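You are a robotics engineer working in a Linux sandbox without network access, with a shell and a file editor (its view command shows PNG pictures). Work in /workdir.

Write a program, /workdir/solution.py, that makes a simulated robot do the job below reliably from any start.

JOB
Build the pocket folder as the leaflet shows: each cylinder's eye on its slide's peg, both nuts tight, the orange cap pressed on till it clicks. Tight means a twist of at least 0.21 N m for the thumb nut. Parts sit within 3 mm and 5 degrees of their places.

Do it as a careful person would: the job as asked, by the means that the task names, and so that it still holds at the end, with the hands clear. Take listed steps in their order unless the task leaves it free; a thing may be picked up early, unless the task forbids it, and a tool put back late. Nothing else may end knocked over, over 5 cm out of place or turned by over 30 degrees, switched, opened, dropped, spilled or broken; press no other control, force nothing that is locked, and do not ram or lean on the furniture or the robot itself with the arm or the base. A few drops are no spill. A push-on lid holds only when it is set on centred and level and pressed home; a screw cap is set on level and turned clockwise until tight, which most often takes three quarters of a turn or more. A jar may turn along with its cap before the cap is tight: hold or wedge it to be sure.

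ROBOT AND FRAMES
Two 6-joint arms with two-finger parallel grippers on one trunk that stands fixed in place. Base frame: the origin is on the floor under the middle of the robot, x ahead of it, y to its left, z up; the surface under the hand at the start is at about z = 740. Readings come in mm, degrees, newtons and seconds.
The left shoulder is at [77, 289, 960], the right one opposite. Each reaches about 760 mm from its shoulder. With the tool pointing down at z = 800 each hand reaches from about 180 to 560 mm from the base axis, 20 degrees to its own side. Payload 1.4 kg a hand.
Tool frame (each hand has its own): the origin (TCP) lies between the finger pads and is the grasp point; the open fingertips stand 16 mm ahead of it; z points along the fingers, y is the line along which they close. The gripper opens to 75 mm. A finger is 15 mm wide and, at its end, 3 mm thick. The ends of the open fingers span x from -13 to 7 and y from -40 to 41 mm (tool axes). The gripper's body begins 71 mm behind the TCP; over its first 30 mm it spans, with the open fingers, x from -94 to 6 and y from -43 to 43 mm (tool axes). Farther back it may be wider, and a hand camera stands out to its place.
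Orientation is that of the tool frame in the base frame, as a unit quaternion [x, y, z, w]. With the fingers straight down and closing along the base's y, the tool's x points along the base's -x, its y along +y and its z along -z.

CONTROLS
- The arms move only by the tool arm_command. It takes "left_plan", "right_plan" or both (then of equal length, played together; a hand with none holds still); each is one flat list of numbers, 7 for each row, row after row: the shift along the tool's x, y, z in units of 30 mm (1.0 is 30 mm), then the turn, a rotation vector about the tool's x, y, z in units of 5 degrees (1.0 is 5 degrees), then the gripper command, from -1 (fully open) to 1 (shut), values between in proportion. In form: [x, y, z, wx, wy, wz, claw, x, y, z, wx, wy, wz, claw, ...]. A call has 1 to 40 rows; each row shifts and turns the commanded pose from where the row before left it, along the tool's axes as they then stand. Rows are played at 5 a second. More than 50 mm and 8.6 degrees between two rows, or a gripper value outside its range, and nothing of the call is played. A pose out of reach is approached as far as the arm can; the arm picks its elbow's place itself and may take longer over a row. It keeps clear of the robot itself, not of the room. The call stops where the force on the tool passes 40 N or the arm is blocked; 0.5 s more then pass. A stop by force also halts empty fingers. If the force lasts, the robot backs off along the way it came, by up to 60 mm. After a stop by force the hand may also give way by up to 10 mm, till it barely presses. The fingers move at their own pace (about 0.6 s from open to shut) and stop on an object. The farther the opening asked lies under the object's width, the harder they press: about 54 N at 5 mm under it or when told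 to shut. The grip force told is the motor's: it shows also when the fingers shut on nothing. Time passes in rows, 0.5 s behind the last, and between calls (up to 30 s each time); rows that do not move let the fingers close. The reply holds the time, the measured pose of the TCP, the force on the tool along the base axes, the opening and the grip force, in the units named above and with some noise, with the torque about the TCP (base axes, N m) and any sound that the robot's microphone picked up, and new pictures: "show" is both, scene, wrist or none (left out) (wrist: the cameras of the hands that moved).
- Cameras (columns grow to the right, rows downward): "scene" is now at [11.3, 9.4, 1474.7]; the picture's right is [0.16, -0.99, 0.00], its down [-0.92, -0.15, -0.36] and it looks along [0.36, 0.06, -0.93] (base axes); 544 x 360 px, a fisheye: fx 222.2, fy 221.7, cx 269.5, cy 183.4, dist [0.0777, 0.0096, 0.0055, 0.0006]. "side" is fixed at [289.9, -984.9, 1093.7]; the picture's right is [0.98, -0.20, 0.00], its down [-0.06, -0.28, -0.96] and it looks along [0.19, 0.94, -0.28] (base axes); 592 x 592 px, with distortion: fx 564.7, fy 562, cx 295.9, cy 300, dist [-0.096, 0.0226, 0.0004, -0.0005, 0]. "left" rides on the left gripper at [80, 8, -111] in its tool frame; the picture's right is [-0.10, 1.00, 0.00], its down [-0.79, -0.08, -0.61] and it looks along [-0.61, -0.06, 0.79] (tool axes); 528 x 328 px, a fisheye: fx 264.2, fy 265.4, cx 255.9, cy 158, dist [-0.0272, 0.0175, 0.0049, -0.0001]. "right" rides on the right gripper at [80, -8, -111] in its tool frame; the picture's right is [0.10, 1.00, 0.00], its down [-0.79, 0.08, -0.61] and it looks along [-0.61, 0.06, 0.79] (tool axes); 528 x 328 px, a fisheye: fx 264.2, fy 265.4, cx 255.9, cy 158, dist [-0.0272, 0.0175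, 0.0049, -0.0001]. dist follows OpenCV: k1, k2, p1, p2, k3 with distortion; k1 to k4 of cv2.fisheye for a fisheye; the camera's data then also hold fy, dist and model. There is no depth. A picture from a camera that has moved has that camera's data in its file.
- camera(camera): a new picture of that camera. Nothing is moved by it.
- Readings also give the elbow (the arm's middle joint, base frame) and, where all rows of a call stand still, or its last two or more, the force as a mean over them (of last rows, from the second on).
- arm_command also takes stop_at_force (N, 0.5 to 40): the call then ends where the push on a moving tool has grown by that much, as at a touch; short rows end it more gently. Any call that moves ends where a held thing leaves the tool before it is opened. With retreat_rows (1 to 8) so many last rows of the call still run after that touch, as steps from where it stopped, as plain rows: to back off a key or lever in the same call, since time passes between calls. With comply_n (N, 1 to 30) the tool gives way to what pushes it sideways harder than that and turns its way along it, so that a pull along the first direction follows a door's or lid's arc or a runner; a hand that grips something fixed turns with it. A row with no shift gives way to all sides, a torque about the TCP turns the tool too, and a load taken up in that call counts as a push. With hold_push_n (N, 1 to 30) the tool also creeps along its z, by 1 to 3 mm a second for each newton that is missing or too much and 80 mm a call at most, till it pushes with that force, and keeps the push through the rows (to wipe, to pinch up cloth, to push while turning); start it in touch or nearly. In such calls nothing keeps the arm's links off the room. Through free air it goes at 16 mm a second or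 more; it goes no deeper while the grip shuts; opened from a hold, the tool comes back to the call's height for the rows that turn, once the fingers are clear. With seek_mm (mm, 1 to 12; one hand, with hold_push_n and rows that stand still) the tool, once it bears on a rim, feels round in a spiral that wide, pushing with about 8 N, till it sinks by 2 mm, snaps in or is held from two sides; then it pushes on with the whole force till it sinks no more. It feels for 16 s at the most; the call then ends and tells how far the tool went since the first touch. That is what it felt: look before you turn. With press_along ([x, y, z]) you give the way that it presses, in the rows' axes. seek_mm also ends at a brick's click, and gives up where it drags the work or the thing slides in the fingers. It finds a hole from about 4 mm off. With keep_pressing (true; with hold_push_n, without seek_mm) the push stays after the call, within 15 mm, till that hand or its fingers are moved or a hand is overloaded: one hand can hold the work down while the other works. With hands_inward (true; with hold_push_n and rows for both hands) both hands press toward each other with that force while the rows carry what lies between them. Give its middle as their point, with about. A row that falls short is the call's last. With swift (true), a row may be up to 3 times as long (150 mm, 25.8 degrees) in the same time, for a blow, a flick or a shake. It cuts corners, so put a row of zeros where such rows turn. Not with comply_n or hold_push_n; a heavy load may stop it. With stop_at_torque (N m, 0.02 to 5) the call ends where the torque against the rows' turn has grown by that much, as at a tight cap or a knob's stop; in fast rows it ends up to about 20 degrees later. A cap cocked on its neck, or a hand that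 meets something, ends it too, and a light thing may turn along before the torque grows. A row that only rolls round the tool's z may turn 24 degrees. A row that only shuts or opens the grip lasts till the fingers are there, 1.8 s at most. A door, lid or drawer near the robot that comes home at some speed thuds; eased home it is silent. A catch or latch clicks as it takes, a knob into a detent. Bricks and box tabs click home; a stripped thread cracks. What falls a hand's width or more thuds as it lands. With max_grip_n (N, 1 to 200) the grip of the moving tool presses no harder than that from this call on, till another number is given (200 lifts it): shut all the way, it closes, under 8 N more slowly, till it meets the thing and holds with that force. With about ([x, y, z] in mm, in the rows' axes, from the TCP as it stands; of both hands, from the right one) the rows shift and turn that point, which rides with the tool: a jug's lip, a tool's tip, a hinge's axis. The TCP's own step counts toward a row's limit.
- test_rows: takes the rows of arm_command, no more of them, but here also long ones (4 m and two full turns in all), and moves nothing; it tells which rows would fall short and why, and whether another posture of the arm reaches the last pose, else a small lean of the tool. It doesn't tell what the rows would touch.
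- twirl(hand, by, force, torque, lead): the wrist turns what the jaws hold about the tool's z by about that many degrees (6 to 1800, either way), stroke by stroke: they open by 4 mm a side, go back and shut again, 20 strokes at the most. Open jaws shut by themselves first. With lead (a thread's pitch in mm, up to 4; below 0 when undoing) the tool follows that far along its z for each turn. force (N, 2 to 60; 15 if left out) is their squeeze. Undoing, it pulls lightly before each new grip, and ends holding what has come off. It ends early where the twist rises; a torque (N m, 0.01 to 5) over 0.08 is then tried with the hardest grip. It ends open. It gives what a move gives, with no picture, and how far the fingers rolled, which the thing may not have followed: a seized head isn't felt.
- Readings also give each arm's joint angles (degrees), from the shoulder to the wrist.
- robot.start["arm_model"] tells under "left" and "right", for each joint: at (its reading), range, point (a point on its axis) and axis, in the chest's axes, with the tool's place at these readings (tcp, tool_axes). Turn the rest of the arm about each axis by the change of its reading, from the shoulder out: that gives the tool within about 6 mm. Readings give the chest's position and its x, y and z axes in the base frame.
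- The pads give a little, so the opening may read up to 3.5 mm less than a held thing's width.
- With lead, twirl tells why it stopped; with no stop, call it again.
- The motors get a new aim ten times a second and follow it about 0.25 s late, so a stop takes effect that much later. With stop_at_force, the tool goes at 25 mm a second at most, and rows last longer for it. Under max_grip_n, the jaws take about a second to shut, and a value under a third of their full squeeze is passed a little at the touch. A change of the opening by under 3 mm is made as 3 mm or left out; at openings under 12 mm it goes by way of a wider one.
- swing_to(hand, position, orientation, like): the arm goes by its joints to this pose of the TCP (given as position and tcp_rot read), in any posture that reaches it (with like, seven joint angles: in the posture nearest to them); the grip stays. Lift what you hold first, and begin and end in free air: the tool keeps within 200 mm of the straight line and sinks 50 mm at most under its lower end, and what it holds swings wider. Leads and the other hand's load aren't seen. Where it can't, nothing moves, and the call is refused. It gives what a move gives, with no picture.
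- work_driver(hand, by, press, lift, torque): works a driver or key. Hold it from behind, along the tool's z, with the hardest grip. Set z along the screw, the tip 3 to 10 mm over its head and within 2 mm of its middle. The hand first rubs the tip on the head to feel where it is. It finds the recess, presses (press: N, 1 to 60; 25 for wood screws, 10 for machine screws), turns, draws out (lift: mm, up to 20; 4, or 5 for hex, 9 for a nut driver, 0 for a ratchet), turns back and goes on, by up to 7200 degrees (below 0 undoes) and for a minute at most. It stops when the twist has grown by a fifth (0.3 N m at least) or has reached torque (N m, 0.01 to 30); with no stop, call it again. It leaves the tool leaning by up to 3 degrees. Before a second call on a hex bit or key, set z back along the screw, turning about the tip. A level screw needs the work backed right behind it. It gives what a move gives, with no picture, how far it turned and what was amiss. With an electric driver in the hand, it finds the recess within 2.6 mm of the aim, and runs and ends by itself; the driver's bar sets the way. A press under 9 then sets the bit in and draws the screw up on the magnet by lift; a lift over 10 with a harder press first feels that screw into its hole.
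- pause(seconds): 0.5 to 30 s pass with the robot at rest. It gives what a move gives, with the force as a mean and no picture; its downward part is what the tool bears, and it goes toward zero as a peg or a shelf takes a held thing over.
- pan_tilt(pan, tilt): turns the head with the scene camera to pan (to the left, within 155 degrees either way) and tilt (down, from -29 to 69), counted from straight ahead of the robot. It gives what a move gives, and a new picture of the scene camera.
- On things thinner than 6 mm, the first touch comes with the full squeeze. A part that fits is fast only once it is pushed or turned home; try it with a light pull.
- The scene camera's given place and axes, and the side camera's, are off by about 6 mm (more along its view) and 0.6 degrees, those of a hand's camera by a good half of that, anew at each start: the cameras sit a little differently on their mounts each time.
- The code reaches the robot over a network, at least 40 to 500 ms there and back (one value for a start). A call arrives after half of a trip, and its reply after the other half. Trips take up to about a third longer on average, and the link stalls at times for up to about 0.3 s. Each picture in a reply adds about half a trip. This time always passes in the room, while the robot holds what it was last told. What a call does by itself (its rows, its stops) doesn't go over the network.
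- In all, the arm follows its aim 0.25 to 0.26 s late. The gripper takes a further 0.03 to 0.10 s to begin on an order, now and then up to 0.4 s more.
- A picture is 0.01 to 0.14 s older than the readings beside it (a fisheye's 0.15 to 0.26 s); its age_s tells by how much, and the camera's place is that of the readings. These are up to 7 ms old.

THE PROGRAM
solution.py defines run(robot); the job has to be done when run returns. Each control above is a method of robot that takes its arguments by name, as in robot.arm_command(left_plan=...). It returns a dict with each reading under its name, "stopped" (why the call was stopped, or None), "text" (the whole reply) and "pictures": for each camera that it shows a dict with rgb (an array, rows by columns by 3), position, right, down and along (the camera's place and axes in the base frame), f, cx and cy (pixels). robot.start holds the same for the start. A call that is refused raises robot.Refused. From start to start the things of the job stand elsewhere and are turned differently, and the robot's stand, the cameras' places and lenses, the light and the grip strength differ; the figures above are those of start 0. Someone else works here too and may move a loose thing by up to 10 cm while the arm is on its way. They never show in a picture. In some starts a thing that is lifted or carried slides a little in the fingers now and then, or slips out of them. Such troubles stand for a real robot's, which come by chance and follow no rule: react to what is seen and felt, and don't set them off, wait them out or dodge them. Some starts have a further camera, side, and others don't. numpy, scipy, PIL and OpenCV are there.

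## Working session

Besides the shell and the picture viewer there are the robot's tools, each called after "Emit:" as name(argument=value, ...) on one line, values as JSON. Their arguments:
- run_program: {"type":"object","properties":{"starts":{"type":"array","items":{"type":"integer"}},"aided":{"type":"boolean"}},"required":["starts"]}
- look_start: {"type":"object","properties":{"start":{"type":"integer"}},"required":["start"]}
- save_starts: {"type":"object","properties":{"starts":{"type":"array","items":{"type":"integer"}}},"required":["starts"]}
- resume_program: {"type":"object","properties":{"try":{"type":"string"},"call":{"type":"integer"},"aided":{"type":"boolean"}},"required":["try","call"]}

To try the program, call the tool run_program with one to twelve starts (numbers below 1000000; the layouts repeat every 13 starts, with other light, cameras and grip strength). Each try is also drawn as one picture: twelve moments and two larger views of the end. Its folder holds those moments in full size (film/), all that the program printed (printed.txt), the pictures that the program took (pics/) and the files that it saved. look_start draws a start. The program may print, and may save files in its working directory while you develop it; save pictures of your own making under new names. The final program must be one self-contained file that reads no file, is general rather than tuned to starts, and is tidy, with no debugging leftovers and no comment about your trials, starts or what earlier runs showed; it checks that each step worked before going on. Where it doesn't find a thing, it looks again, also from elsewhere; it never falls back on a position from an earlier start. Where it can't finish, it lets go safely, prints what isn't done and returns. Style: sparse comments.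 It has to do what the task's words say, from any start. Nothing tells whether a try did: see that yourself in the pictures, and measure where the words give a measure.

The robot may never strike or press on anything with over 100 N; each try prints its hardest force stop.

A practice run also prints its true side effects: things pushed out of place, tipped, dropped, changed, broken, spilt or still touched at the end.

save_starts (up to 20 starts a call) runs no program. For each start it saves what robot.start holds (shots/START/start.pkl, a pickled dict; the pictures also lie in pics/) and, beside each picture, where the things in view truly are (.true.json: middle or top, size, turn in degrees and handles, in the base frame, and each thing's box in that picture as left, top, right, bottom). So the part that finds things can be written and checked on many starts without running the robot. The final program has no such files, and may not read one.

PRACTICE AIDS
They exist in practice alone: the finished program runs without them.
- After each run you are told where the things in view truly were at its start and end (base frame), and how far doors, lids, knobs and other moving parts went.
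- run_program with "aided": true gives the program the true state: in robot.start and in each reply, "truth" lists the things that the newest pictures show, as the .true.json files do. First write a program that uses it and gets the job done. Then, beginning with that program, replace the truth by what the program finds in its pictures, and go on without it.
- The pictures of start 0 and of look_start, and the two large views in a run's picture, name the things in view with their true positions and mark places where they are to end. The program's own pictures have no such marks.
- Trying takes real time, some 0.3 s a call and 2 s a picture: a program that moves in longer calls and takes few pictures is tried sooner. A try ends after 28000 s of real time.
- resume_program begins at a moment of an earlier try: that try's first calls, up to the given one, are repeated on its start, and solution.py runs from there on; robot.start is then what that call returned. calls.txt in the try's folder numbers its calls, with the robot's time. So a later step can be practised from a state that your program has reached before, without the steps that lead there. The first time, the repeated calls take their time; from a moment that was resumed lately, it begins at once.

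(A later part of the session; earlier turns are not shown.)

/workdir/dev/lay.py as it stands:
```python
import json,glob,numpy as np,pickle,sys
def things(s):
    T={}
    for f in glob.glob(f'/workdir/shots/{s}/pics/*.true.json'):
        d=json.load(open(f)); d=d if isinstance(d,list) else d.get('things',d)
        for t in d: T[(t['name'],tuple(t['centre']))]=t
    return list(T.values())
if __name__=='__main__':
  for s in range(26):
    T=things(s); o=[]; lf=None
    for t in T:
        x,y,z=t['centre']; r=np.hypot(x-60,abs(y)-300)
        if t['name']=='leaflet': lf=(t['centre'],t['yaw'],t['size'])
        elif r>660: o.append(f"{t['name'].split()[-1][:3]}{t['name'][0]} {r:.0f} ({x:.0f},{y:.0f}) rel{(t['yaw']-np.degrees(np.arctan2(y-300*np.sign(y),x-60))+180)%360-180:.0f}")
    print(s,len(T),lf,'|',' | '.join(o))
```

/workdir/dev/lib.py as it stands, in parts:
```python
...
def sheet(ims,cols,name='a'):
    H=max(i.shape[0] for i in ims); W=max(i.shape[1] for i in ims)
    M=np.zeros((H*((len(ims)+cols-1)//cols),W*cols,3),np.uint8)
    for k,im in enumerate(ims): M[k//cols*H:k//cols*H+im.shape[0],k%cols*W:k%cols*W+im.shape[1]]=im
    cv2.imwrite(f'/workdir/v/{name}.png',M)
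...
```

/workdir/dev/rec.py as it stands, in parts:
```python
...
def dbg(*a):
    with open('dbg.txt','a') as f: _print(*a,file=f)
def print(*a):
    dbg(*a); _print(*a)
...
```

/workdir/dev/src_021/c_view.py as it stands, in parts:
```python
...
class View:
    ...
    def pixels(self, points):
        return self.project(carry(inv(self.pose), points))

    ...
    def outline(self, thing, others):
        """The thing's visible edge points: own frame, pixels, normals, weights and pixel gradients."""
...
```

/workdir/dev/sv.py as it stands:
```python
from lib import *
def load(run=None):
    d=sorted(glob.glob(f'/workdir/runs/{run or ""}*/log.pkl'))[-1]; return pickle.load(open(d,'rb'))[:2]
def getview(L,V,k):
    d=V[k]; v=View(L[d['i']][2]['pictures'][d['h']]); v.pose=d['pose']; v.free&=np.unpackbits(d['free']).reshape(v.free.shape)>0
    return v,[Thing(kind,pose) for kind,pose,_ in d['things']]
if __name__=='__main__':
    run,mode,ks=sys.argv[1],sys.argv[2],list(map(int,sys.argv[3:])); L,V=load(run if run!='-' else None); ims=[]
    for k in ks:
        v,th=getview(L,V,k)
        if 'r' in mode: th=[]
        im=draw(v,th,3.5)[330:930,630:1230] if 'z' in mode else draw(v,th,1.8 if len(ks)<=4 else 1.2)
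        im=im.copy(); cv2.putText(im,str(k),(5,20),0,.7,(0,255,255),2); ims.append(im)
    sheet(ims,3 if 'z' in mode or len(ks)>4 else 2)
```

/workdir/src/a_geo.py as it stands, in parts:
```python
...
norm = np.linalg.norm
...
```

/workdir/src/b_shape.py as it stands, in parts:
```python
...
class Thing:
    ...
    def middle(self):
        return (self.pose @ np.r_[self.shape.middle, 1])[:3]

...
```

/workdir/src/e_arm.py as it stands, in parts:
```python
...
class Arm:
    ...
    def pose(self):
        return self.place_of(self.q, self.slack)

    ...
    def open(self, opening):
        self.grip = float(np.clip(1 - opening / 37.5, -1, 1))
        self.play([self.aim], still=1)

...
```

```bash
cd /workdir; grep -l SEEK runs/*/printed.txt; f=$(grep -l SEEK runs/*/printed.txt | head -1); cut -c1-420 $f | grep -v "look\|hover" | tail -40
```

```text
runs/011_start0/printed.txt
grasp 1.1432480314499913 0.0 [-16.38  37.99 106.2   32.93  88.98  37.12] [15.69 63.93 52.93 60.23 88.84 92.19]
down [ 0.2   0.24  1.73  0.1  -0.31  0.69]
down [ 1.91 -1.77  1.91 -0.05 -0.43  0.42]
shut 16.4 54.0 [ 2.21 -1.63  1.96  0.07 -0.53  0.64]
shut [ 1.48 -2.43  1.94  0.1  -0.52  0.58]
step [ 0.93  0.35 46.78  0.16 -0.08 -0.09] [0.8, -0.1, 3.0]
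step [ 1.01  0.34 46.6   0.16 -0.09 -0.09] [2.7, 0.5, 4.2]
step [ 0.82  0.83 45.99  0.28 -0.07 -0.1 ] [8.0, 0.8, 3.2]
step [ 0.68  1.08 39.85  0.18 -0.14 -0.05] [-0.8, -1.6, 3.8]
step [ 0.54  1.37 36.66  0.17 -0.06 -0.03] [0.0, -0.5, 2.9]
seen [ 0.65  0.65 36.84  0.02 -0.19 -0.16] [([621.0, -221.0, 751.0], 31.0, 0), ([546.0, -118.0, 798.0], 88.0, 1)]
83.9
SEEK 95.8 stopped in row 3 (right hand): it sank and bears again, or is held from two sides; the commanded pose is now the measured one ['clock: 95.8', "right joints allow a turn about the tool's z of: [20.0, -20.0]", 'the right tool went since the first touch: [-0.2, 0.0, -31.4]', 'stopped in row 3 (right hand): it sank and bears again, or is held from two sides; the commanded pose is now the measured one']
after [ 0.87  1.97  3.11 -0.68  2.4  -0.05] [-0.8, -0.5, 3.3]
seen [-0.13  0.18  0.87 -1.2   2.62 -0.26] [([621.0, -221.0, 751.0], 31.0, 0), ([545.0, -118.0, 763.0], 88.0, 2)]
105.3
SEEK 117.0 stopped in row 3 (right hand): it sank and bears again, or is held from two sides; the commanded pose is now the measured one ['clock: 117.0', "right joints allow a turn about the tool's z of: [20.0, -20.0]", 'the right tool went since the first touch: [-0.4, 0.0, -31.4]', 'stopped in row 3 (right hand): it sank and bears again, or is held from two sides; the commanded pose is now the measured one']
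after [-0.58  1.5   1.36 -1.28  2.23 -0.37] [-0.6, -1.1, 2.2]
seen [-0.34  0.05  0.55 -1.82  2.38 -0.6 ] [([621.0, -221.0, 751.0], 31.0, 0), ([545.0, -118.0, 763.0], 88.0, 3)]
126.4
SEEK 144.4 None ['clock: 144.4', "right joints allow a turn about the tool's z of: [20.0, -210.0]", 'the right tool went since the first touch: [0.1, 0.3, 0.2]']
after [ 5.41 -2.2  44.51  3.62 -4.52  0.13] [-3.1, 0.0, 7.4]
seen [ 5.09  1.94 47.29  3.74 -4.61  0.5 ] [([621.0, -221.0, 751.0], 31.0, 0), ([549.0, -118.0, 809.0], 89.0, 6)]
step [-2.85  0.92 46.45  0.29  0.81  0.16] [6.0, 0.7, 4.1]
step [-2.69  0.94 46.18  0.3   0.79  0.16] [7.1, 0.4, 5.5]
step [-2.61  1.02 46.    0.31  0.79  0.13] [8.0, 0.8, 7.8]
step [-2.57  0.76 46.14  0.32  0.76  0.12] [8.5, 0.0, 8.6]
step [-2.58  0.85 45.96  0.32  0.74  0.12] [7.9, 0.8, 8.7]
seen [-1.92  1.03 46.79  0.35  0.63  0.01] [([621.0, -221.0, 751.0], 31.0, 0), ([543.0, -118.0, 808.0], 88.0, 1)]
166.1
SEEK 183.6 None ['clock: 183.6', "right joints allow a turn about the tool's z of: [20.0, -50.0]", 'the right tool went since the first touch: [0.0, 0.3, 0.2]']
after [ 8.44 -1.19 45.44  2.29 -2.71 -0.31] [7.6, 1.5, 11.0]
seen [ 7.8   2.17 47.05  2.35 -2.8   0.11] [([621.0, -221.0, 751.0], 31.0, 0), ([552.0, -117.0, 809.0], 88.0, 4)]
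```

```bash
cd /workdir/dev; python3 - <<'E'
import lay
seen={}
for s in range(13):
  for t in lay.things(s):
    seen.setdefault(t['name'],set()).add((tuple(t['size']),t['centre'][2]))
for k,v in seen.items(): print(k,sorted(v)[:4])
E
cat ba.py | cut -c1-200; grep -v poise ../runs/024_start3/dbg.txt | awk '/PLAN short/{c++} c>=1' | cut -c1-190 | head -80
```

```text
pocket template [((124.0, 138.0, 21.0), 750.0)]
long folding slide [((54.0, 96.0, 25.0), 752.0)]
air cylinder [((73.0, 30.0, 34.0), 757.0)]
short folding slide [((54.0, 54.0, 25.0), 752.0)]
bridge bar [((224.0, 24.0, 10.0), 745.0)]
spacer sleeve [((18.0, 18.0, 22.0), 751.0)]
thumb nut [((28.0, 28.0, 15.0), 747.0)]
size coding cap [((20.0, 20.0, 24.0), 752.0)]
from t3 import *
import scipy.sparse as sp
V=pickle.load(open('views.pkl','rb'))
pics=[]
for i,h,Tc,c in V:
    p=Pic(L[i]['pictures'][h]); p.mask=masks[h]; pics.append(p)
cams=[v[2] for v in V]
G=dict(G); G0=dict(G); keys=list(G); OP=np.array([o[1] for o in OBJ],float); OP0=OP.copy()
pref={'pocket template':'T_','long folding slide':'S_','short folding slide':'S_','air cylinder':'C_','bridge bar':'B_','spacer sleeve':'V_','thumb nut':'N_','size coding cap':'K_'}
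nG=len(keys); nO=len(OBJ)*4; nT=nG+nO+6*len(V)+8
for rnd,reach in enumerate([4,4,3,3,3,2,2,2,1.5,1.5,1.5]):
    SH={n:build(n,G) for n in NAMES}; dS={n:[] for n in NAMES}
    for n in NAMES:
        for j,k in enumerate(keys):
            if (n=='plate' and '_' not in k) or (n!='plate' and k.startswith(pref[n])):
                dS[n].append((j,build(n,{**G,k:G[k]+.01},SH[n].used)))
    H=np.zeros((nT,nT)); g=np.zeros(nT); tot=[];
    for vi,(p,(i,h,_,_)) in enumerate(zip(pics,V)):
        Tc=cams[vi]; ids=[k for k,o in enumerate(OBJ) if o[2]<=i<=o[3]]
        scene=[(SH[OBJ[k][0]],planar(*OP[k])) for k in ids]
        for kk,k in enumerate(ids):
            ii,P,uv,n,sil,Ln=visible(p,Tc,scene,kk)
            if len(ii)<5: continue
            d,w=pick(*p.search(uv,n,reach),reach/1.5); w=w*np.minimum(Ln,2)**2/4*np.where(sil,1,.5)/(1+(d/(reach/3))**2)
            To=scene[kk][1]; M=inv(Tc)@To; c=inv(M)[:3,3]
            _,J=jac(lambda x:p.uv(app(inv(Tc@twist(x[:6]))@planar(*(OP[k]+x[6:])),P)),10)
            cols=list(nG+nO+6*vi+np.arange(6))+list(nG+4*k+np.arange(4)); Js=[]
            for j,s2 in dS[OBJ[k][0]]:
                Js.append((p.uv(app(M,s2.points(c)[0][ii]))-uv)/.01); cols.append(j)
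            A=np.einsum('pi,pij->pj',n,np.concatenate([J,np.stack(Js,-1)],-1))
            H[np.ix_(cols,cols)]+=A.T@(A*w[:,None]); g[cols]+=A.T@(w*d); tot.append((np.sum(w*d*d),w.sum()))
    pr=np.r_[np.full(nG,.02),np.tile([3,3,1e4,1.],len(OBJ)),np.full(6*len(V)+8,.01)]; pr[nG:nG+4]=.01
    H[np.diag_indices(nT)]+=pr; g[nG:nG+nO]-=pr[nG:nG+nO]*(OP-OP0).ravel(); g[:nG]-=pr[:nG]*np.array([G[k]-G0[k] for k in keys])
    for k,o in enumerate(OBJ):
        if o[0] in('spacer sleeve','thumb nut','size coding cap'): H[nG+4*k+3,nG+4*k+3]+=1e6
    x=np.linalg.solve(H,g)*(1.3 if rnd<9 else 1)
    for j,k in enumerate(keys): G[k]+=x[j]
    OP+=x[nG:nG+nO].reshape(-1,4)
    cams=[c@twist(x[nG+nO+6*vi:nG+nO+6*vi+6]) for vi,c in enumerate(cams)]
    t=np.sum(tot,0); print(rnd,np.sqrt(t[0]/t[1]),t[1],OP[0],flush=True)
    if rnd in (2,4):
        SH={n:build(n,G) for n in NAMES}
        for vi,(p,(i,h,_,_)) in enumerate(zip(pics,V)):
            scene=[(SH[o[0]],planar(*OP[k])) for k,o in enumerate(OBJ) if o[2]<=i<=o[3]]
            a=fitcam(p,cams[vi],scene,False); b=fitcam(p,cams[vi],scene,True); cams[vi]=max(a,b,key=lambda a:a[1])[0]
print(', '.join(f'{k}={G[k]:.2f}' for k in keys)); print(OP-OP0)
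pickle.dump((G,OP,cams),open('ba.pkl','wb'))
SH={n:build(n,G) for n in NAMES}; ims=[]
for vi,(p,(i,h,_,_)) in enumerate(zip(pics,V)):
    if i in (10,17,47,54): ims.append(draw(p,cams[vi],[(SH[o[0]],planar(*OP[k])) for k,o in enumerate(OBJ) if o[2]<=i<=o[3]],1.8))
cv2.imwrite('../v/a.png',np.vstack([np.hstack(ims[:2]),np.hstack(ims[2:])]))
PLAN short slide [543.84 396.54 752.1 ] 2.9 left True 40.0 42.3 [-21.  48.  93.  13.  56. -50.] [ 22.  64.  59.  25.  62. -37.]
   look 41 #147 260s l [ 0.3 -1.6 -1.   0.   0.2 -0.2] pla:0.80/252 sho:0.92/114
   look 42 #150 264s l [ 0.  -0.2  0.1 -0.1  0.  -0. ] pla:0.79/219 sho:0.89/106
 down [-1.64  0.04 -0.59 -0.37 -0.24 -0.58] 1.5117033915188358
   look 43 #153 267s l [-0.1 -0.3 -0.1 -0.   0.  -0. ] pla:0.75/239 sho:0.88/92
 shut 42.1 [ 0.05  0.17  0.47  0.16 -0.14 -0.16]
   look 44 #157 276s l [ 0.8  0.  -0.7  0.1  0.2  0. ] pla:0.81/412 sho:0.81/88 [ 0.1 -0.1  0.1 -0.7  0.2  0.2]
   look 45 #162 286s l [ 0.2 -0.4 -0.2 -0.  -0.   0.1] pla:0.84/410 sho:0.85/92 [ 0.  -0.2  0.  -0.3 -0.   0. ]
 lined 0.34 [ 2.56 -2.73 10.25 -1.26 -0.77 -0.04]
 stands [ 0.72 -0.16  5.84 -0.42  0.04 -0.07]
   look 46 #168 292s l [-1.1  1.7  1.6 -0.2 -0.1  0.1] pla:0.84/370 sho:0.83/92 [-0.1 -0.1  0.1  0.   0.1  0. ]
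 touch [0 0] [ 0.75 -0.85  6.72 -0.46  0.03  0.04] [-8.7, 3.1, 6.4]
   look 47 #172 298s l [ 1.  -1.5 -1.3  0.1  0.2 -0. ] pla:0.83/391 sho:0.86/92 [ 0.  -0.3 -0.  -0.2  0.1  0.2]
 lined 2.51 [ 3.99 -1.11  7.38 -0.75 -0.48  0.32]
   look 48 #177 308s l [ 0.3 -0.1 -0.3  0.  -0.   0. ] pla:0.83/399 sho?:0.44/93 [-0.  0.  0.  0.  0.  0.]
   look 49 #178 308s l [ 0.1  0.   0.1 -0.   0.   0. ] pla:0.79/392 sho:0.85/97 [-0.2 -0.7 -3.9 -2.4  0.6  0.2]
 lined 1.7 [ 2.   -2.88  5.77 -3.09 -0.03  0.21]
   look 50 #191 337s l [ 0.1 -0.3 -0.1  0.   0.  -0.1] pla:0.85/391 sho:0.88/97 [ 0.1 -0.2  0.1 -0.1 -0.1 -0. ]
 lined 1.65 [ 2.93 -1.01  9.18 -0.66 -0.49  0.06]
   look 51 #202 362s l [ 0.2  0.  -0.3  0.   0.1 -0. ] pla:0.81/397 sho?:0.36/97 [-0.  0.  0.  0.  0.  0.]
   look 52 #203 362s l [-0.1 -0.  -0.  -0.   0.  -0. ] pla:0.83/392 sho:0.82/102 [ 0.1  0.2 -3.6 -0.8  0.1  0.1]
 lined 2.26 [ 3.7  -2.45  7.11 -1.45 -0.6   0.26]
   look 53 #209 375s l [ 0.2  0.2  0.  -0.  -0.   0.1] pla:0.84/394 sho:0.79/102 [-0.   0.1 -0.1  0.2 -0.   0.1]
 lined 0.51 [ 2.23 -2.76  9.01 -0.46 -0.66  0.02]
 stands [ 0.43 -0.48  5.96  0.14 -0.11 -0.01]
   look 54 #215 381s l [-1.   1.2  1.3 -0.1 -0.1  0. ] pla:0.86/381 sho:0.84/100 [ 0.   0.1  0.1  1.7 -0.   0.2]
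   look 55 #216 381s l [-0. -0.  0. -0.  0. -0.] pla:0.87/381 sho:0.85/100 [-0.   0.2 -0.1  0.7 -0.1 -0.2]
 touch [0 0] [ 0.42 -0.69  5.73  2.37 -0.29  0.01] [-3.7, 0.9, 5.3]
   look 56 #225 399s l [ 0.9 -1.  -1.4  0.2  0.2 -0.1] pla:0.83/402 sho:0.94/100 [ 0.  -0.   0.   0.2 -0.2 -0. ]
 lined 2.19 [ 4.24 -1.62 11.07 -0.41 -0.97  0.16]
  !! 229 arm_command stopped in row 9 (left hand): the held thing left the tool; the commanded pose is now the measured one []
Trying again: the left arm fell short: stopped in row 9 (left hand): the held thing left the tool; the commanded pose is now the measured one.
 gone short slide [593.35  13.4  783.17]
   look 57 #236 419s l [ 0.1 -0.2  0.3 -0.1 -0.1  0.1] pla:0.79/422 cyl:0.78/59 cyl:0.79/60 nut:0.76/40 sle:0.82/31
   look 58 #238 423s l [-0.6 -0.6  0.  -0.   0.1  0.1] pla:0.87/421 sho:0.90/69
   look 59 #240 429s l [-0.1  0.5  0.8  0.1  0.  -0.1] pla:0.84/414 cyl:0.96/133
 new short slide [584.56  15.93 764.1 ] 0.55 []
PLAN short slide [313.99 369.16 752.1 ] 9.0 left False 0.0 42.3 [-15.  28. 125.  27.  88. -13.] [  3.  24. 133.  24.  87.  52.]
   look 60 #242 436s l [-0.5  0.4  0.3 -0.1 -0.2 -0. ] pla:0.84/206 sho:0.87/130
 new sleeve [284.54 628.55 750.7 ] 0.25 []
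   look 61 #245 440s l [-0.1 -0.4  0.6  0.2  0.1 -0.1] pla:0.88/204 sho:0.93/135
 down [ 1.89  0.54  0.78  0.04  0.53 -0.32] -0.7764602994035386
   look 62 #247 442s l [-0.1  0.4  0.1 -0.1  0.1  0. ] pla:0.88/204 sho:0.89/108
 shut 42.5 [ 0.71 -0.14 -0.14  0.02  0.28 -0.24]
   look 63 #250 447s l [ 0.7  0.2 -0.1 -0.1  0.1  0. ] pla:0.86/179 sho:0.88/108 [ 0.4  1.  -1.5 -0.  -0.5  0.4]
PLAN short slide [303.48 240.53 752.1 ] 2.9 right True 35.0 42.3 [ 69.  65.  58.  21. 103.  17.] [ 21.  63.  58.  30.  69. -37.]
   look 64 #259 468s r [ 2.3 -1.5 -1.4  0.1  0.4 -0. ] pla:0.82/93 sho?:0.12/112
 new nut [281.92 648.77 747.37] 0.26 [('sleeve', np.float64(0.25))]
 gone short slide [303.48 240.53 752.1 ]
   look 65 #263 480s l [ 0.   0.2 -0.2  0.  -0.  -0. ] pla:0.84/101 cyl:0.93/73
 new short slide [304.35 322.36 752.1 ] 0.78 []
PLAN short slide [304.35 322.36 752.1 ] 5.0 right True 55.0 42.3 [ 72.  72.  56.  -4. 104.  11.] [ 16.  56.  84.  -5.  55. -31.]
   look 66 #266 492s r [ 1.5 -1.7 -0.6  0.1  0.2  0.2] nut:0.70/33 sho:0.90/105
   look 67 #271 502s r [-1.7 -0.3  0.4  0.2 -0.1 -0.1] sho:0.89/91
 down [ 1.11 -4.27 -0.65  1.61  0.47  0.78] -0.5353325582865409
   look 68 #275 508s r [-0.3 -0.5 -0.4 -0.   0.1 -0.2] sho:0.81/90
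 down [ 2.27 -0.88 -1.68  0.13  0.09 -0.23] -0.8997446828848297
   look 69 #277 510s r [-0.1  0.   0.7  0.1 -0.   0. ] sho:0.93/79
 shut 42.1 [ 0.34 -0.21  0.68  0.01  0.04 -0.3 ]
   look 70 #281 521s r [-2.  -0.2 -3.   0.2 -0.3  0.2] pla:0.86/262 sho:0.86/79 [-0.2  0.1  0.   0.4  0.  -0. ]
   look 71 #288 536s r [-0.5 -0.1 -0.1 -0.1 -0.  -0. ] pla:0.81/266 sho:0.88/79 [ 0.1  0.1 -0.  -0.   0.1  0. ]
 lined 0.98 [ 2.96  2.6   8.49  0.67 -0.8   0.04]
   look 72 #292 543s r [-0.   0.  -0.3 -0.   0.   0. ] pla:0.81/263 sho:0.87/79 [ 0.  0.  0.  0. -0. -0.]
 lined 0.38 [ 2.18  1.51  7.7   0.57 -0.36  0.03]
 stands [0.79 0.2  5.9  0.23 0.09 0.02]
   look 73 #298 549s r [ 0.1  1.3  1.4 -0.1  0.1 -0.1] pla:0.81/218 sho:0.79/75 [-0.2 -0.2 -0.4 -0.   0.9 -0. ]
 touch [0 0] [ 0.7   0.45  6.14  0.23  0.89 -0.  ] [-2.1, -0.2, 6.4]
   look 74 #304 559s r [-0.1 -1.  -1.4  0.1 -0.1  0.1] pla:0.81/271 sho:0.84/80 [ 0.  -0.5 -0.4 -1.8 -0.7  0.1]
   look 75 #305 559s r [-0.1 -0.  -0.  -0.  -0.  -0. ] pla:0.75/271 sho:0.84/63 [-0.2 -5.6 -0.2 -1.9 -0.5 -0.1]
 lined 6.96 [ 3.53 -4.6   9.28 -2.98 -2.11 -0.04]
   look 76 #311 572s r [-0.2 -0.3 -0.6 -0.1 -0.  -0.1] pla:0.82/258 sho:0.78/74 [-0.1  0.1  0.2  0.5  0.2  0.2]
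 lined 1.16 [ 2.18  0.68  7.68  1.22 -0.6   0.22]
   look 77 #317 584s r [-0.   0.2  0.1  0.1 -0.1 -0. ] pla:0.81/263 sho:0.75/74 [ 0.1  0.1 -0.   0.1 -0.   0.1]
 lined 0.83 [ 2.79  2.77  9.17  0.65 -0.86  0.27]
 stands [ 0.63  1.75  6.5   0.33 -0.18  0.24]
   look 78 #323 590s r [ 0.1  1.3  1.6 -0.2  0.1 -0.1] pla:0.82/187 sho:0.82/63 [ 0.1  0.2 -0.1 -0.7 -0.2 -0.1]
 touch [0 0] [ 1.13  2.06  6.94 -0.27 -0.55  0.11] [-1.7, -0.6, 5.8]
Trying again: the short slide sits badly in the fingers.
Stopped: there is no place to put the short slide down. Not done: 2 x short slide, 4 x cylinder, 2 x sleeve, 1 x bar, 2 x nut, 1 x cap, tightening the nuts.
While withdrawing: there is no place to put the short slide down.
```

```bash
cd /workdir; awk '/PLAN short/{c++} c==1' runs/024_start3/dbg.txt | grep -A60 "look 47 " | cut -c1-100 | head -50; python3 - <<'E'
import re,glob,numpy as np
R=[];n=[];cur=0;first=[]
for f in glob.glob('/workdir/runs/024*/dbg.txt'):
    for l in open(f):
        if 'poise' in l:
            v=list(map(float,re.findall(r'-?\d+\.?\d*',l))); (R if cur else first).append(v); cur+=1
        elif cur: n.append(cur); cur=0
R=np.array(R);first=np.array(first); np.set_printoptions(precision=2,suppress=True)
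print(len(R),'sd',R.std(0),'mad',np.median(abs(R),0),'first',len(first),np.median(abs(first),0)); print(np.bincount(n))
E
```

```text
   look 47 #172 298s l [ 1.  -1.5 -1.3  0.1  0.2 -0. ] pla:0.83/391 sho:0.86/92 [ 0.  -0.3 -0.  -0.2
 lined 2.51 [ 3.99 -1.11  7.38 -0.75 -0.48  0.32]
    poise 2.25 [ 0.16 -0.08  0.05  0.39  0.07  0.05]
    poise 2.78 [-0.26 -0.02 -0.35 -0.13 -0.22 -0.16]
    poise 1.85 [ 0.11 -0.1   0.77 -0.32  0.13  0.19]
    poise 0.44 [-0.01  0.15 -0.15  0.05 -0.   -0.12]
   look 48 #177 308s l [ 0.3 -0.1 -0.3  0.  -0.   0. ] pla:0.83/399 sho?:0.44/93 [-0.  0.  0.  0.  0
   look 49 #178 308s l [ 0.1  0.   0.1 -0.   0.   0. ] pla:0.79/392 sho:0.85/97 [-0.2 -0.7 -3.9 -2.4
 lined 1.7 [ 2.   -2.88  5.77 -3.09 -0.03  0.21]
    poise 1.72 [-0.21 -0.3  -0.14 -0.08 -0.25 -0.15]
    poise 1.8 [ 0.15  0.24  0.49 -0.42 -0.01  0.28]
    poise 1.95 [-0.03 -0.33  0.39  0.15  0.13 -0.04]
    poise 0.77 [ 0.01  0.11  0.09  0.12  0.1  -0.04]
    poise 1.93 [ 0.15  0.08  0.21 -0.03 -0.04  0.04]
    poise 0.84 [-0.01 -0.32 -0.07 -0.13  0.09  0.04]
    poise 2.46 [-0.1   0.66 -0.43 -0.22 -0.1  -0.12]
    poise 1.17 [-0.09 -0.06 -0.4   0.42  0.09  0.12]
    poise 0.94 [-0.06  0.    0.37 -0.1  -0.14 -0.12]
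    poise 1.7 [ 0.17 -0.4   0.02 -0.04  0.11  0.34]
    poise 1.07 [-0.07 -0.01  0.08 -0.17 -0.02 -0.32]
    poise 1.54 [ 0.15  0.08 -0.03 -0.17  0.06  0.11]
   look 50 #191 337s l [ 0.1 -0.3 -0.1  0.   0.  -0.1] pla:0.85/391 sho:0.88/97 [ 0.1 -0.2  0.1 -0.1
 lined 1.65 [ 2.93 -1.01  9.18 -0.66 -0.49  0.06]
    poise 0.98 [ 0.01 -0.13 -0.87  0.5  -0.04  0.1 ]
    poise 2.31 [-0.1   0.41 -1.36  0.87  0.13 -0.28]
    poise 1.91 [ 0.08 -0.42  1.24 -0.6   0.18  0.03]
    poise 0.62 [-0.05  0.26  0.25 -0.37 -0.08 -0.06]
    poise 1.74 [-0.21  0.45 -0.67  0.42 -0.2  -0.07]
    poise 1.51 [ 0.15  0.04  0.32 -0.42  0.07  0.14]
    poise 1.86 [ 0.05  0.09  0.73 -0.19  0.04  0.03]
    poise 0.88 [-0.05  0.24 -0.27  0.4   0.04 -0.19]
    poise 1.83 [-0.14 -0.88  0.9  -0.51  0.03 -0.06]
    poise 0.77 [ 0.02 -0.2   0.78 -0.54 -0.06  0.04]
   look 51 #202 362s l [ 0.2  0.  -0.3  0.   0.1 -0. ] pla:0.81/397 sho?:0.36/97 [-0.  0.  0.  0.  0
   look 52 #203 362s l [-0.1 -0.  -0.  -0.   0.  -0. ] pla:0.83/392 sho:0.82/102 [ 0.1  0.2 -3.6 -0.
 lined 2.26 [ 3.7  -2.45  7.11 -1.45 -0.6   0.26]
    poise 1.12 [-0.02 -0.03 -0.58  0.18 -0.15  0.07]
    poise 1.09 [ 0.15  0.11  0.03 -0.02  0.14  0.04]
    poise 1.2 [0.05 0.11 0.22 0.07 0.06 0.08]
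    poise 1.21 [-0.07 -0.    0.01  0.17  0.03 -0.28]
    poise 0.47 [-0.03 -0.22  0.45 -0.29 -0.02  0.05]
   look 53 #209 375s l [ 0.2  0.2  0.  -0.  -0.   0.1] pla:0.84/394 sho:0.79/102 [-0.   0.1 -0.1  0.
 lined 0.51 [ 2.23 -2.76  9.01 -0.46 -0.66  0.02]
 stands [ 0.43 -0.48  5.96  0.14 -0.11 -0.01]
   look 54 #215 381s l [-1.   1.2  1.3 -0.1 -0.1  0. ] pla:0.86/381 sho:0.84/100 [ 0.   0.1  0.1  1.
   look 55 #216 381s l [-0. -0.  0. -0.  0. -0.] pla:0.87/381 sho:0.85/100 [-0.   0.2 -0.1  0.7 -0.1
 touch [0 0] [ 0.42 -0.69  5.73  2.37 -0.29  0.01] [-3.7, 0.9, 5.3]
    poise 0.67 [-0.04  0.32 -0.38  0.23  0.05  0.1 ]
    poise 2.09 [ 0.09 -0.27 -0.1   0.41 -0.18 -0.01]
    poise 1.36 [ 0.02  0.02  0.52 -0.16 -0.04  0.06]
747 sd [0.71 0.11 0.29 0.52 0.35 0.14 0.14] mad [1.08 0.07 0.2  0.32 0.24 0.09 0.09] first 227 [0.97 0.06 0.18 0.28 0.21 0.09 0.1 ]
[ 0 37 29 38 31 30 18 19  6  5  5  1  8]
```

```bash
cd /workdir; for f in e4 e6 e7 e8; do echo "== $f"; cut -c1-230 dev/$f.py; done; for r in 009_start1 010_start1 012_start8 014_start0 015_start0; do echo == $r; head -c 1200 runs/$r/printed.txt; done
```

```text
== e4
def run(robot):
    R=Rec(robot); D=[]; rng=np.random.default_rng(0)
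    try:
        a=Arm(R,'right'); a.swing(shift(480,-330,900)@pointing(0,20))
        def rec(tag): D.append((tag,a.aim.copy(),a.q.copy(),a.reply['clock'],a.reply['right_contact_force']))
        way=np.array([1,1,1,-1,1,1.]); q0=a.aim
        a.play([q0-way*4,q0]); rec('in')
        for k in range(4): a.read(R.pause(seconds=1+k)); rec('pause')
        for k in range(30): a.play([a.aim+way*.1],still=0); rec('fwd')
        for k in range(30): a.play([a.aim-way*.15],still=0); rec('rev')
        for k in range(8): a.play([q0-way*4,q0-way*4,q0-way*2,q0-way*.6,q0]); rec('same')
        for k in range(8): a.play([q0-way*4,q0-way*4,q0-way*2.5,q0-way*1.5,q0-way*1,q0-way*.6,q0-way*.3,q0]); rec('slow')
        for k in range(12): q=q0+way*k*.25; a.play([q-way*4,q-way*4,q-way*2,q-way*.6,q]); rec('scan')
        for k in range(12): q=q0+way*k*.25; a.play([q-way*4,q-way*4,q-way*2,q,q,q,q-way*.7],still=0); rec('scanb')
        a.play([q0-way*4,q0])
        for k in range(16):
            q=a.q; a.play([q+way*(.6+.1*k),q],still=0); rec('kick')
    finally:
        pickle.dump((R.log,D),open('log.pkl','wb'))
== e6
def run(robot):
    R=Rec(robot); rng=np.random.default_rng(0)
    a=Arm(R,'right'); a.swing(shift(480,-330,900)@pointing(0,20))
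    P={'std':([1,1,.5,.15,0],1),'fast':([1,1,0],2),'mid':([1,1,.5,0],2),'slow':([1,1,.6,.4,.25,.12,0],1),'back':([1,1,.4,0,0,0,.2],0),
       'ring':([1,1,0,-.15,.45,.45,0,0,.3,.3,.05,.05],1)}
    for T in (shift(540,-330,830)@pointing(0,25),shift(660,-330,820)@pointing(40,45)):
        a.move(T)
        along=a.joints_for(shift(z=-10)@T)-a.joints_for(T); way=np.where(np.abs(along)>.05,np.sign(along),1.); back=way*np.maximum(2.5*np.abs(along),a.BACK_OFF)
        for name,(prof,still) in P.items():
            E=[];F=[]
            for k in range(9):
                aim=a.joints_for(shift(*rng.normal(size=3)*.7)@T)
                a.play([aim-back*f for f in prof],pace=1.4,still=still); e=err(forward(-1,a.q),forward(-1,aim)); E.append(e)
                if name in('std','fast'):
                    p=forward(-1,a.q); a.play([aim+along*.3,aim+along*.6],still=0); F.append(err(forward(-1,a.q),p))
            print(name,np.mean(E,0),np.std(E,0,ddof=1))
            if F: print('   push',np.mean(F,0),np.std(F,0,ddof=1))
== e7
def polar(a,azimuth,r,z,lean,roll=0):
    h=a.side*azimuth
    return shift(60+r*np.cos(np.radians(h)),300*a.side+r*np.sin(np.radians(h)),z)@pointing(h,lean,a.side*roll)
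SURVEY=[(-30,400,900,0,0),(-45,430,880,10,40),(-12,450,880,10,-35),(-45,220,950,-5,0),(25,220,950,-5,0),(0,430,890,5,0),(30,430,890,5,0)]
def run(robot):
    R=Rec(robot)
    try:
        arms=[Arm(R,h) for h in SIDE]
        for a in arms: a.swing(shift(300,500*a.side,950)@pointing(40*a.side,0))
        r=R.pan_tilt(pan=0,tilt=58); head=View(r['pictures']['scene']); plate=find_plate(head)
        print(fit(head,sigmas(.01,.01,.01,.5,.5,.5),[],{plate:sigmas(6,6,.01,.01,.01,2)})[1].values(), plate.pose[:3,3],bearing(plate.pose[:3,0]))
        for a in arms:
            for p in SURVEY:
                a.move(polar(a,*p)); a.look([plate],[plate],{})
            a.move(shift(300,500*a.side,950)@pointing(40*a.side,0))
    finally:
        pickle.dump((R.log,VIEWS),open('log.pkl','wb'))
== e8
def run(robot):
    R=REC[0]=Rec(robot)
    a=Arm(R,'right')
    for T in (shift(530,-330,850)@pointing(0,20),):
        a.swing(T)
        a.play([a.q+[0,-.4,0,0,0,0]])
        for j,(start,step) in enumerate([(.1,.06),(.6,.15),(.3,.15),(.3,.15),(.3,.12),(.2,.12)]):
            for way in 1,-1,1:
                q0=a.q.copy(); out=[]
                for k in range(13):
                    aim=q0+[0,-.4,0,0,0,0]; aim[j]+=way*(start+step*k*(1.3 if j==1 else 1))
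                    a.play([aim],still=0); out.append((a.aim[j]-q0[j],a.q[j]-q0[j]))
                out=np.array(out)
                print(j+1,way,'moved',out[:,1]*way,'lag',(out[:,0]-out[:,1])[-5:],'others',np.delete(a.q-q0,j))
                a.play([a.q+[0,-.4,0,0,0,0]],still=0)
    print(R.clock)
== 009_start1
[492. 124. 752.] 0.0
l cal [  0.9  313.59] model [-4.78 -6.53  1.25  0.16 -1.11 -0.59] read [-1.6  -3.12 -2.52 -0.64  0.81  0.62] lag [ 0.23 -1.19  0.74 -0.82 -0.19  0.62]
l cal [  0.87 460.13] model [-2.17 -0.7   0.46 -0.33 -0.21 -0.35] read [ 0.99 -1.41  1.43 -0.35 -0.21 -0.52] lag [-0.37  0.81  0.96 -0.95 -0.75 -0.87]
l cal [  0.9  556.33] model [-0.93  1.94 -1.07  0.02  0.   -0.13] read [ 1.58  1.59  1.62 -0.04 -0.68  0.64] lag [ 0.4   1.18 -1.19 -0.58  0.76  0.91]
l cal [  0.84 451.03] model [-1.39  0.35 -0.62 -0.26 -0.07  0.1 ] read [-2.86  0.17 -2.29  0.04  0.71  0.06] lag [-0.31 -1.36  0.77 -0.93 -0.85 -0.81]
l arr [  0.84 459.35] model [ 0.27 -0.03 -0.43  0.02  0.05  0.07] read [ 0.41  1.34  0.41 -0.   -0.14  0.29] lag [ 0.55  1.24  0.67 -0.8   0.8   0.82]
l arr [  0.83 474.23] model [ 0.1  -0.11  0.03 -0.04 -0.02  0.02] read [ 0.43 -0.93 -0.37  0.16 -0.06 -0.26] lag [ 0.35  1.12  0.77 -0.76  0.64  0.9 ]
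l arr [  0.86 464.99] model [-0.02 -0.14  0.04 -0.   -0.   -0.04] read [-1.23  1.25 -2.87  0.    0.35  0.38] lag [ 0.53  0.85  0.53 -0.52  0.7   0.69]
l arr [  0.84 480.1 ] model [-0.05  0.37  0.01  0.02  0.02  0.07] read [ 0.15 -1.31  1.83  0.09 -0.1  -0.1 ] lag [ 0.3   1== 010_start1
== 012_start8
std [ 2.25 -3.27  9.18  0.33 -0.71  0.3 ] [0.68 0.3  1.39 0.1  0.22 0.16]
   push [ 1.01  0.12 -1.8  -0.08 -0.38 -0.15] [0.69 0.2  1.07 0.11 0.15 0.11]
fast [ 1.65 -2.8   8.52  0.27 -0.48  0.33] [1.34 0.4  2.19 0.16 0.31 0.11]
   push [ 1.57 -0.05 -1.51 -0.08 -0.5  -0.13] [1.18 0.29 1.17 0.13 0.24 0.07]
mid [ 1.94 -2.71  9.24  0.29 -0.57  0.29] [0.77 0.49 1.67 0.13 0.18 0.11]
slow [ 1.8  -2.32 10.21  0.31 -0.76  0.33] [0.71 0.38 1.68 0.07 0.16 0.12]
back [ 1.46 -2.21 11.38  0.24 -0.83  0.46] [0.76 0.44 1.15 0.1  0.14 0.09]
ring [ 0.93 -2.45 10.41  0.17 -0.78  0.56] [1.18 0.56 1.5  0.09 0.28 0.1 ]
std [ 1.17 -3.4  12.34  0.15 -1.12  0.43] [0.75 0.44 2.5  0.13 0.2  0.14]
   push [ 1.46 -0.21 -0.96 -0.08 -0.41 -0.1 ] [0.4  0.24 0.87 0.09 0.08 0.06]
fast [ 1.19 -3.   12.86  0.08 -1.06  0.34] [1.28 0.39 3.98 0.12 0.34 0.04]
   push [ 1.   -0.26 -1.22 -0.06 -0.3  -0.1 ] [1.04 0.26 1.88 0.06 0.24 0.04]
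mid [ 0.76 -2.65 12.89  0.22 -0.98  0.37] [1.   0.71 3.76 0.13 0.33 0.11]
slow [ 2.49 -2.74 16.99  0.03 -1.29  0.4 ] [0.77 0.56 2.07 0.13 0.28 0.14]
back [ 1.4  -3.01 14.7   0.11 -1.04  0.34] [1.43 0.69 4.37 0.1  0.43 0.04]
ring [ 1.4  -2.51 16.09  0.11 -1.07  0.43] [1.5  0.63 4.52 0.15 0.4== 014_start0
   look 0 #5 8s r [ 1.2 16.4  5.4  3.  -3.4  2.1] pla:0.94/329
 new cylinder [353.31 -81.75 756.85] 0.44 []
 new cylinder [ 649.67 -359.35  756.85] 0.63 []
 new cylinder [ 668.92 -279.12  756.85] 0.66 []
 new long slide [562.16 430.18 752.1 ] 0.33 []
 new cap [ 516.67 -340.46  751.  ] 0.63 []
 new template [355.59 274.38 750.  ] 0.75 []
 new nut [ 441.92 -239.84  747.38] 0.59 []
 new nut [ 567.42 -280.45  747.37] 0.55 []
 new sleeve [ 634.06 -217.62  750.7 ] 0.51 []
   look 1 #7 11s r [-5.6 -2.6  0.1  0.5 -0.1 -0.2] pla:0.91/354 cyl:0.96/158 cap:0.88/15 tem:0.96/128 nut:0.83/50 nut:0.81/38 sle:0.88/20
 new cylinder [353.58 -82.18 756.85] 0.78 [('cylinder', np.float64(0.44))]
 new cylinder [ 668.83 -279.34  756.85] 0.71 [('cylinder', np.float64(0.66))]
 new short slide [356.92  68.94 752.1 ] 0.44 []
 new long slide [563.07 432.33 752.1 ] 0.56 [('long slide', np.float64(0.33))]
   look 2 #9 15s r [ 0.3  0.6  2.6 -0.6  0.3  0.5] pla:0.91/393 cyl:0.96/112 nut?:0.81/8 nut:0.81/67 sle:0.94/46 cyl:0.88/126 cyl:0.91/101 sho:0.92/61
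 new short slide [356.34  68.59 752.1 ] 0.62 [('short slide', np.float64(0.44))]
   look 3 #11 19s r [ 0.2  1.3 -1.6 -0.4 -0.2  0. ] pla:0.89/87 nut:0.78/42 cyl== 015_start0
1 1 moved [0.04 0.07 0.08 0.11 0.11 0.12 0.13 0.15 0.15 0.17 0.19 0.26 0.31] lag [0.43 0.47 0.51 0.5  0.51] others [ 0.02  0.    0.1  -0.03 -0.07]
1 -1 moved [0.1  0.15 0.17 0.24 0.24 0.28 0.3  0.33 0.33 0.33 0.34 0.34 0.37] lag [-0.25 -0.31 -0.36 -0.42 -0.45] others [-0.01  0.    0.01  0.06 -0.07]
1 1 moved [0.12 0.13 0.13 0.19 0.23 0.25 0.28 0.28 0.28 0.31 0.31 0.31 0.33] lag [0.3  0.33 0.39 0.45 0.49] others [ 0.   -0.02 -0.   -0.05  0.05]
2 1 moved [0.05 0.05 0.04 0.05 0.05 0.06 0.07 0.62 0.64 0.65 1.   1.06 1.1 ] lag [1.12 1.31 1.15 1.29 1.44] others [ 0.01  0.16 -0.13  0.05  0.05]
2 -1 moved [0.02 0.03 0.07 0.08 0.09 0.2  0.38 0.49 0.68 0.98 1.03 1.23 1.63] lag [-1.88 -1.78 -1.92 -1.91 -1.71] others [-0.01 -0.21  0.18  0.05  0.05]
2 1 moved [0.01 0.02 0.04 0.05 0.04 0.08 0.06 0.45 0.47 0.52 0.9  1.01 1.32] lag [1.29 1.44 1.25 1.34 1.22] others [ 0.05  0.15 -0.1  -0.    0.07]
3 1 moved [ 0.05  0.   -0.01  0.14  0.14  0.47  0.85  0.85  0.81  0.99  0.99  1.36  1.39] lag [0.69 0.66 0.81 0.59 0.71] others [ 0.03  0.02 -0.02 -0.   -0.04]
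3 -1 moved [-0.01  0.04  0.03  0.18  0.2   0.21  0.61  0.74  0.81  0.81  1.48  1.48  1.47] lag [-0.69 -0.84 -0.32 -0.47 -0.63] others [ 0.   -0.1 
```

```bash
cd /workdir/dev; grep -c "left the tool" ../runs/*/printed.txt ../runs/*/dbg.txt | grep -v ":0"; grep -n "PLAN nut\|PLAN cap\|STROKE" -A6 ../runs/024_start1/dbg.txt | grep -v poise | cut -c1-120 | head -60
```

```text
../runs/020_start0/printed.txt:2
../runs/024_start2/printed.txt:1
../runs/024_start3/printed.txt:1
../runs/024_start2/dbg.txt:2
../runs/024_start3/dbg.txt:2
422:PLAN nut [ 711.66 -182.5   747.37] 4.2 right True 50.0 27.2 [10. 72. 54.  5. 89.  0.] [ 47.  55.  71.  30. 133.  58.
423-   look 146 #571 1008s r [ 1.2 -0.7  0.3  0.   0.1  0.1] pla:0.78/7 lon?:0.36/55 nut:0.89/73 nut:0.84/88
424- gone long slide [ 943.08 -377.49  752.1 ]
425-   look 147 #575 1016s r [ 0.6 -0.   0.1 -0.   0.1  0.1] pla:0.68/8 nut:0.76/83
426- down [-3.31  1.11 -1.83 -0.09 -0.27  0.1 ] 3.7133161213187122
427-   look 148 #578 1019s r [-0.1  0.1 -0.2  0.  -0.  -0. ] pla:0.60/8 nut:0.62/67
428- shut 26.9 [ 0.63  0.02 -1.58 -0.04  0.04  0.05]
--
444:PLAN nut [ 760.91 -288.1   747.37] 10.3 right True 55.0 27.2 [ 1. 83. 33.  9. 90.  1.] [50. 69. 52.  4. 89.  1.]
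445-   look 154 #601 1061s r [ 0.3 -0.4  0.2 -0.1  0.   0. ] nut:0.92/88
446-   look 155 #605 1068s r [ 0.2  0.3  0.7 -0.3  0.  -0. ] nut:0.62/81
447- down [ 0.57  0.23 -2.64  0.01  0.08 -0.08] 1.0464273973718718
448-   look 156 #607 1071s r [ 0.2 -1.3 -0.2 -0.  -0.   0. ] nut:0.61/66
449- shut 26.1 [-1.1  -0.01 -1.86  0.01 -0.58 -0.05]
450-   look 157 #611 1084s r [-1.8 -1.1 -1.1  0.2  0.1  0. ] pla:0.88/147 nut?:0.47/64 [-0.  0. -0.  0.  0. -0.]
--
550:STROKE left 176 14.999999999999996
551-   look 183 #732 1294s l [-0.5 -1.4 -0.1 -0.3 -0.1  0. ] pla:0.86/213 nut:0.79/93
552-   look 184 #735 1298s l [ 0.3  0.5  0.8 -0.   0.2 -0. ] pla:0.82/219 nut:0.77/98
553- straddle [-1.41  0.95  1.08 -0.04 -0.28 -0.12]
554- turned [0.13, 0.04, 0.09] 26.5 [ 0.3 -0.5  1.9  0.1  0.  -0.8] [(495, 228, 796, -109, 0)]
555-   look 185 #737 1308s l [ 0.9  1.   1.2 -0.1 -0.1  0.4] pla:0.88/249
556-   look 186 #739 1314s l [-0.7 -0.   0.6 -0.2  0.1 -0.2] pla:0.81/217 nut:0.80/98
--
613:STROKE left 160 14.999999999999996
614-   look 202 #805 1544s l [ 0.4 -0.  -0.6  0.1 -0.1  0. ] pla:0.86/190 nut:0.74/93
615-   look 203 #808 1549s l [ 0.1  0.1  1.  -0.   0.1 -0. ] pla:0.82/196 nut:0.72/98
616- straddle [-1.24 -0.41 -1.32  0.26 -0.14 -0.19]
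617- turned [0.14, -0.12, 0.08] 26.5 [ 2.2  0.1  3.9  0.1  0.7 -0.9] [(495, 32, 796, 86, 0)]
618-   look 204 #810 1557s l [ 0.1  1.2  0.3 -0.1  0.   0.1] pla:0.82/184
619-   look 205 #812 1564s l [ 0.1  0.5  0.4  0.1  0.1 -0.1] pla:0.81/195 nut:0.72/98
--
673:PLAN cap [ 265.99 -109.58  751.  ] 1.1 left True 0.0 19.6 [58. 59. 66. 56. 89. 69.] [ 48.  51.  79.  50.  89. -91.]
674-   look 222 #874 1793s l [-0.1 -1.5  0.7 -0.2  0.   0.3] pla:0.89/97 cap:0.95/62
675-   look 223 #877 1798s l [ 0.   0.8  0.2 -0.1  0.  -0.1] pla:0.91/89 cap:0.95/68
676- down [-1.94 -0.12 -3.79  0.21 -0.23 -0.14] 3.79219408484164
677-   look 224 #881 1802s l [-0.  -0.1  0.2 -0.  -0.  -0. ] pla:0.84/93 cap:0.95/35
678- shut 19.1 [-1.52 -0.01 -0.09 -0.4  -0.08 -0.35]
679-   look 225 #885 1814s l [-0.4  0.7 -2.1  0.1  0.  -0.1] pla:0.82/122 cap:0.95/35 [-0.3 -0.   0.1  0.1  0.3  0. ]
--
807:PLAN cap [305.44  -0.26 751.  ] 1.1 left True 0.0 19.6 [51. 50. 84. 47. 89.  2.] [ 48.  56.  70.  55.  89. -62.]
808-   look 257 #1068 2093s l [-0.7  0.3 -0.1 -0.1 -0.   0.1] pla:0.88/146 cap:0.97/61
809-   look 258 #1071 2097s l [ 0.  -0.4 -0.1  0.1 -0.  -0.1] pla:0.89/117 cap:0.94/69
810- down [ 0.92  0.16 -0.43  0.02  0.24  0.01] 0.43152233483544933
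811-   look 259 #1073 2099s l [ 0.3 -0.1  0.  -0.   0.  -0. ] pla:0.85/146 cap:0.94/32
812- shut 19.1 [ 0.75  0.05 -0.18  0.03  0.21  0.  ]
813-   look 260 #1077 2108s l [ 0.3 -0.1 -0.2 -0.2 -0.2 -0. ] pla:0.86/115 cap:0.90/32 [-0.2 -0.1  0.2 -0.2  0.3 -0. ]
```

```bash
cd /workdir/dev; cat > zoom.py <<'E'
from sv import *
# zoom.py RUN kind[:r] view...   close crop about the nearest thing of that kind
run,kind=sys.argv[1:3]; raw=kind.endswith(':r'); kind=kind.split(':')[0].replace('_',' '); L,V=load(run); ims=[]
for k in map(int,sys.argv[3:]):
    v,th=getview(L,V,k); c=v.pose[:3,3]
    t=min([t for t in th if t.kind==kind],key=lambda t:norm(t.middle-c)); u,w=v.pixels(t.middle[None])[0]
    h=int(t.shape.radius*1.25*264/norm(t.middle-c))+6; sc=400/(2*h)
    M=np.array([[-sc,0,200+sc*u],[0,-sc,200+sc*w]]); im=cv2.warpAffine(((v.rgb[...,::-1]/255.)**.7*255).astype(np.uint8),M,(400,400),flags=cv2.INTER_CUBIC)
    if not raw:
        for s in th:
            for p in v.outline(s,th)[1]: cv2.circle(im,tuple((M@np.r_[p,1]*16).astype(int).tolist()),16,(255,0,255),-1,cv2.LINE_AA,4)
    cv2.putText(im,str(k),(5,20),0,.7,(0,255,255),2); ims.append(im)
sheet(ims,4)
E
python3 zoom.py 024_start1 nut 146 147 154 155 156 183 184 201; cp ../v/a.png ../v/b.png;  python3 zoom.py 024_start1 cap 222 223 224 225 226 227 228 262
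```

```text
(no output)
```

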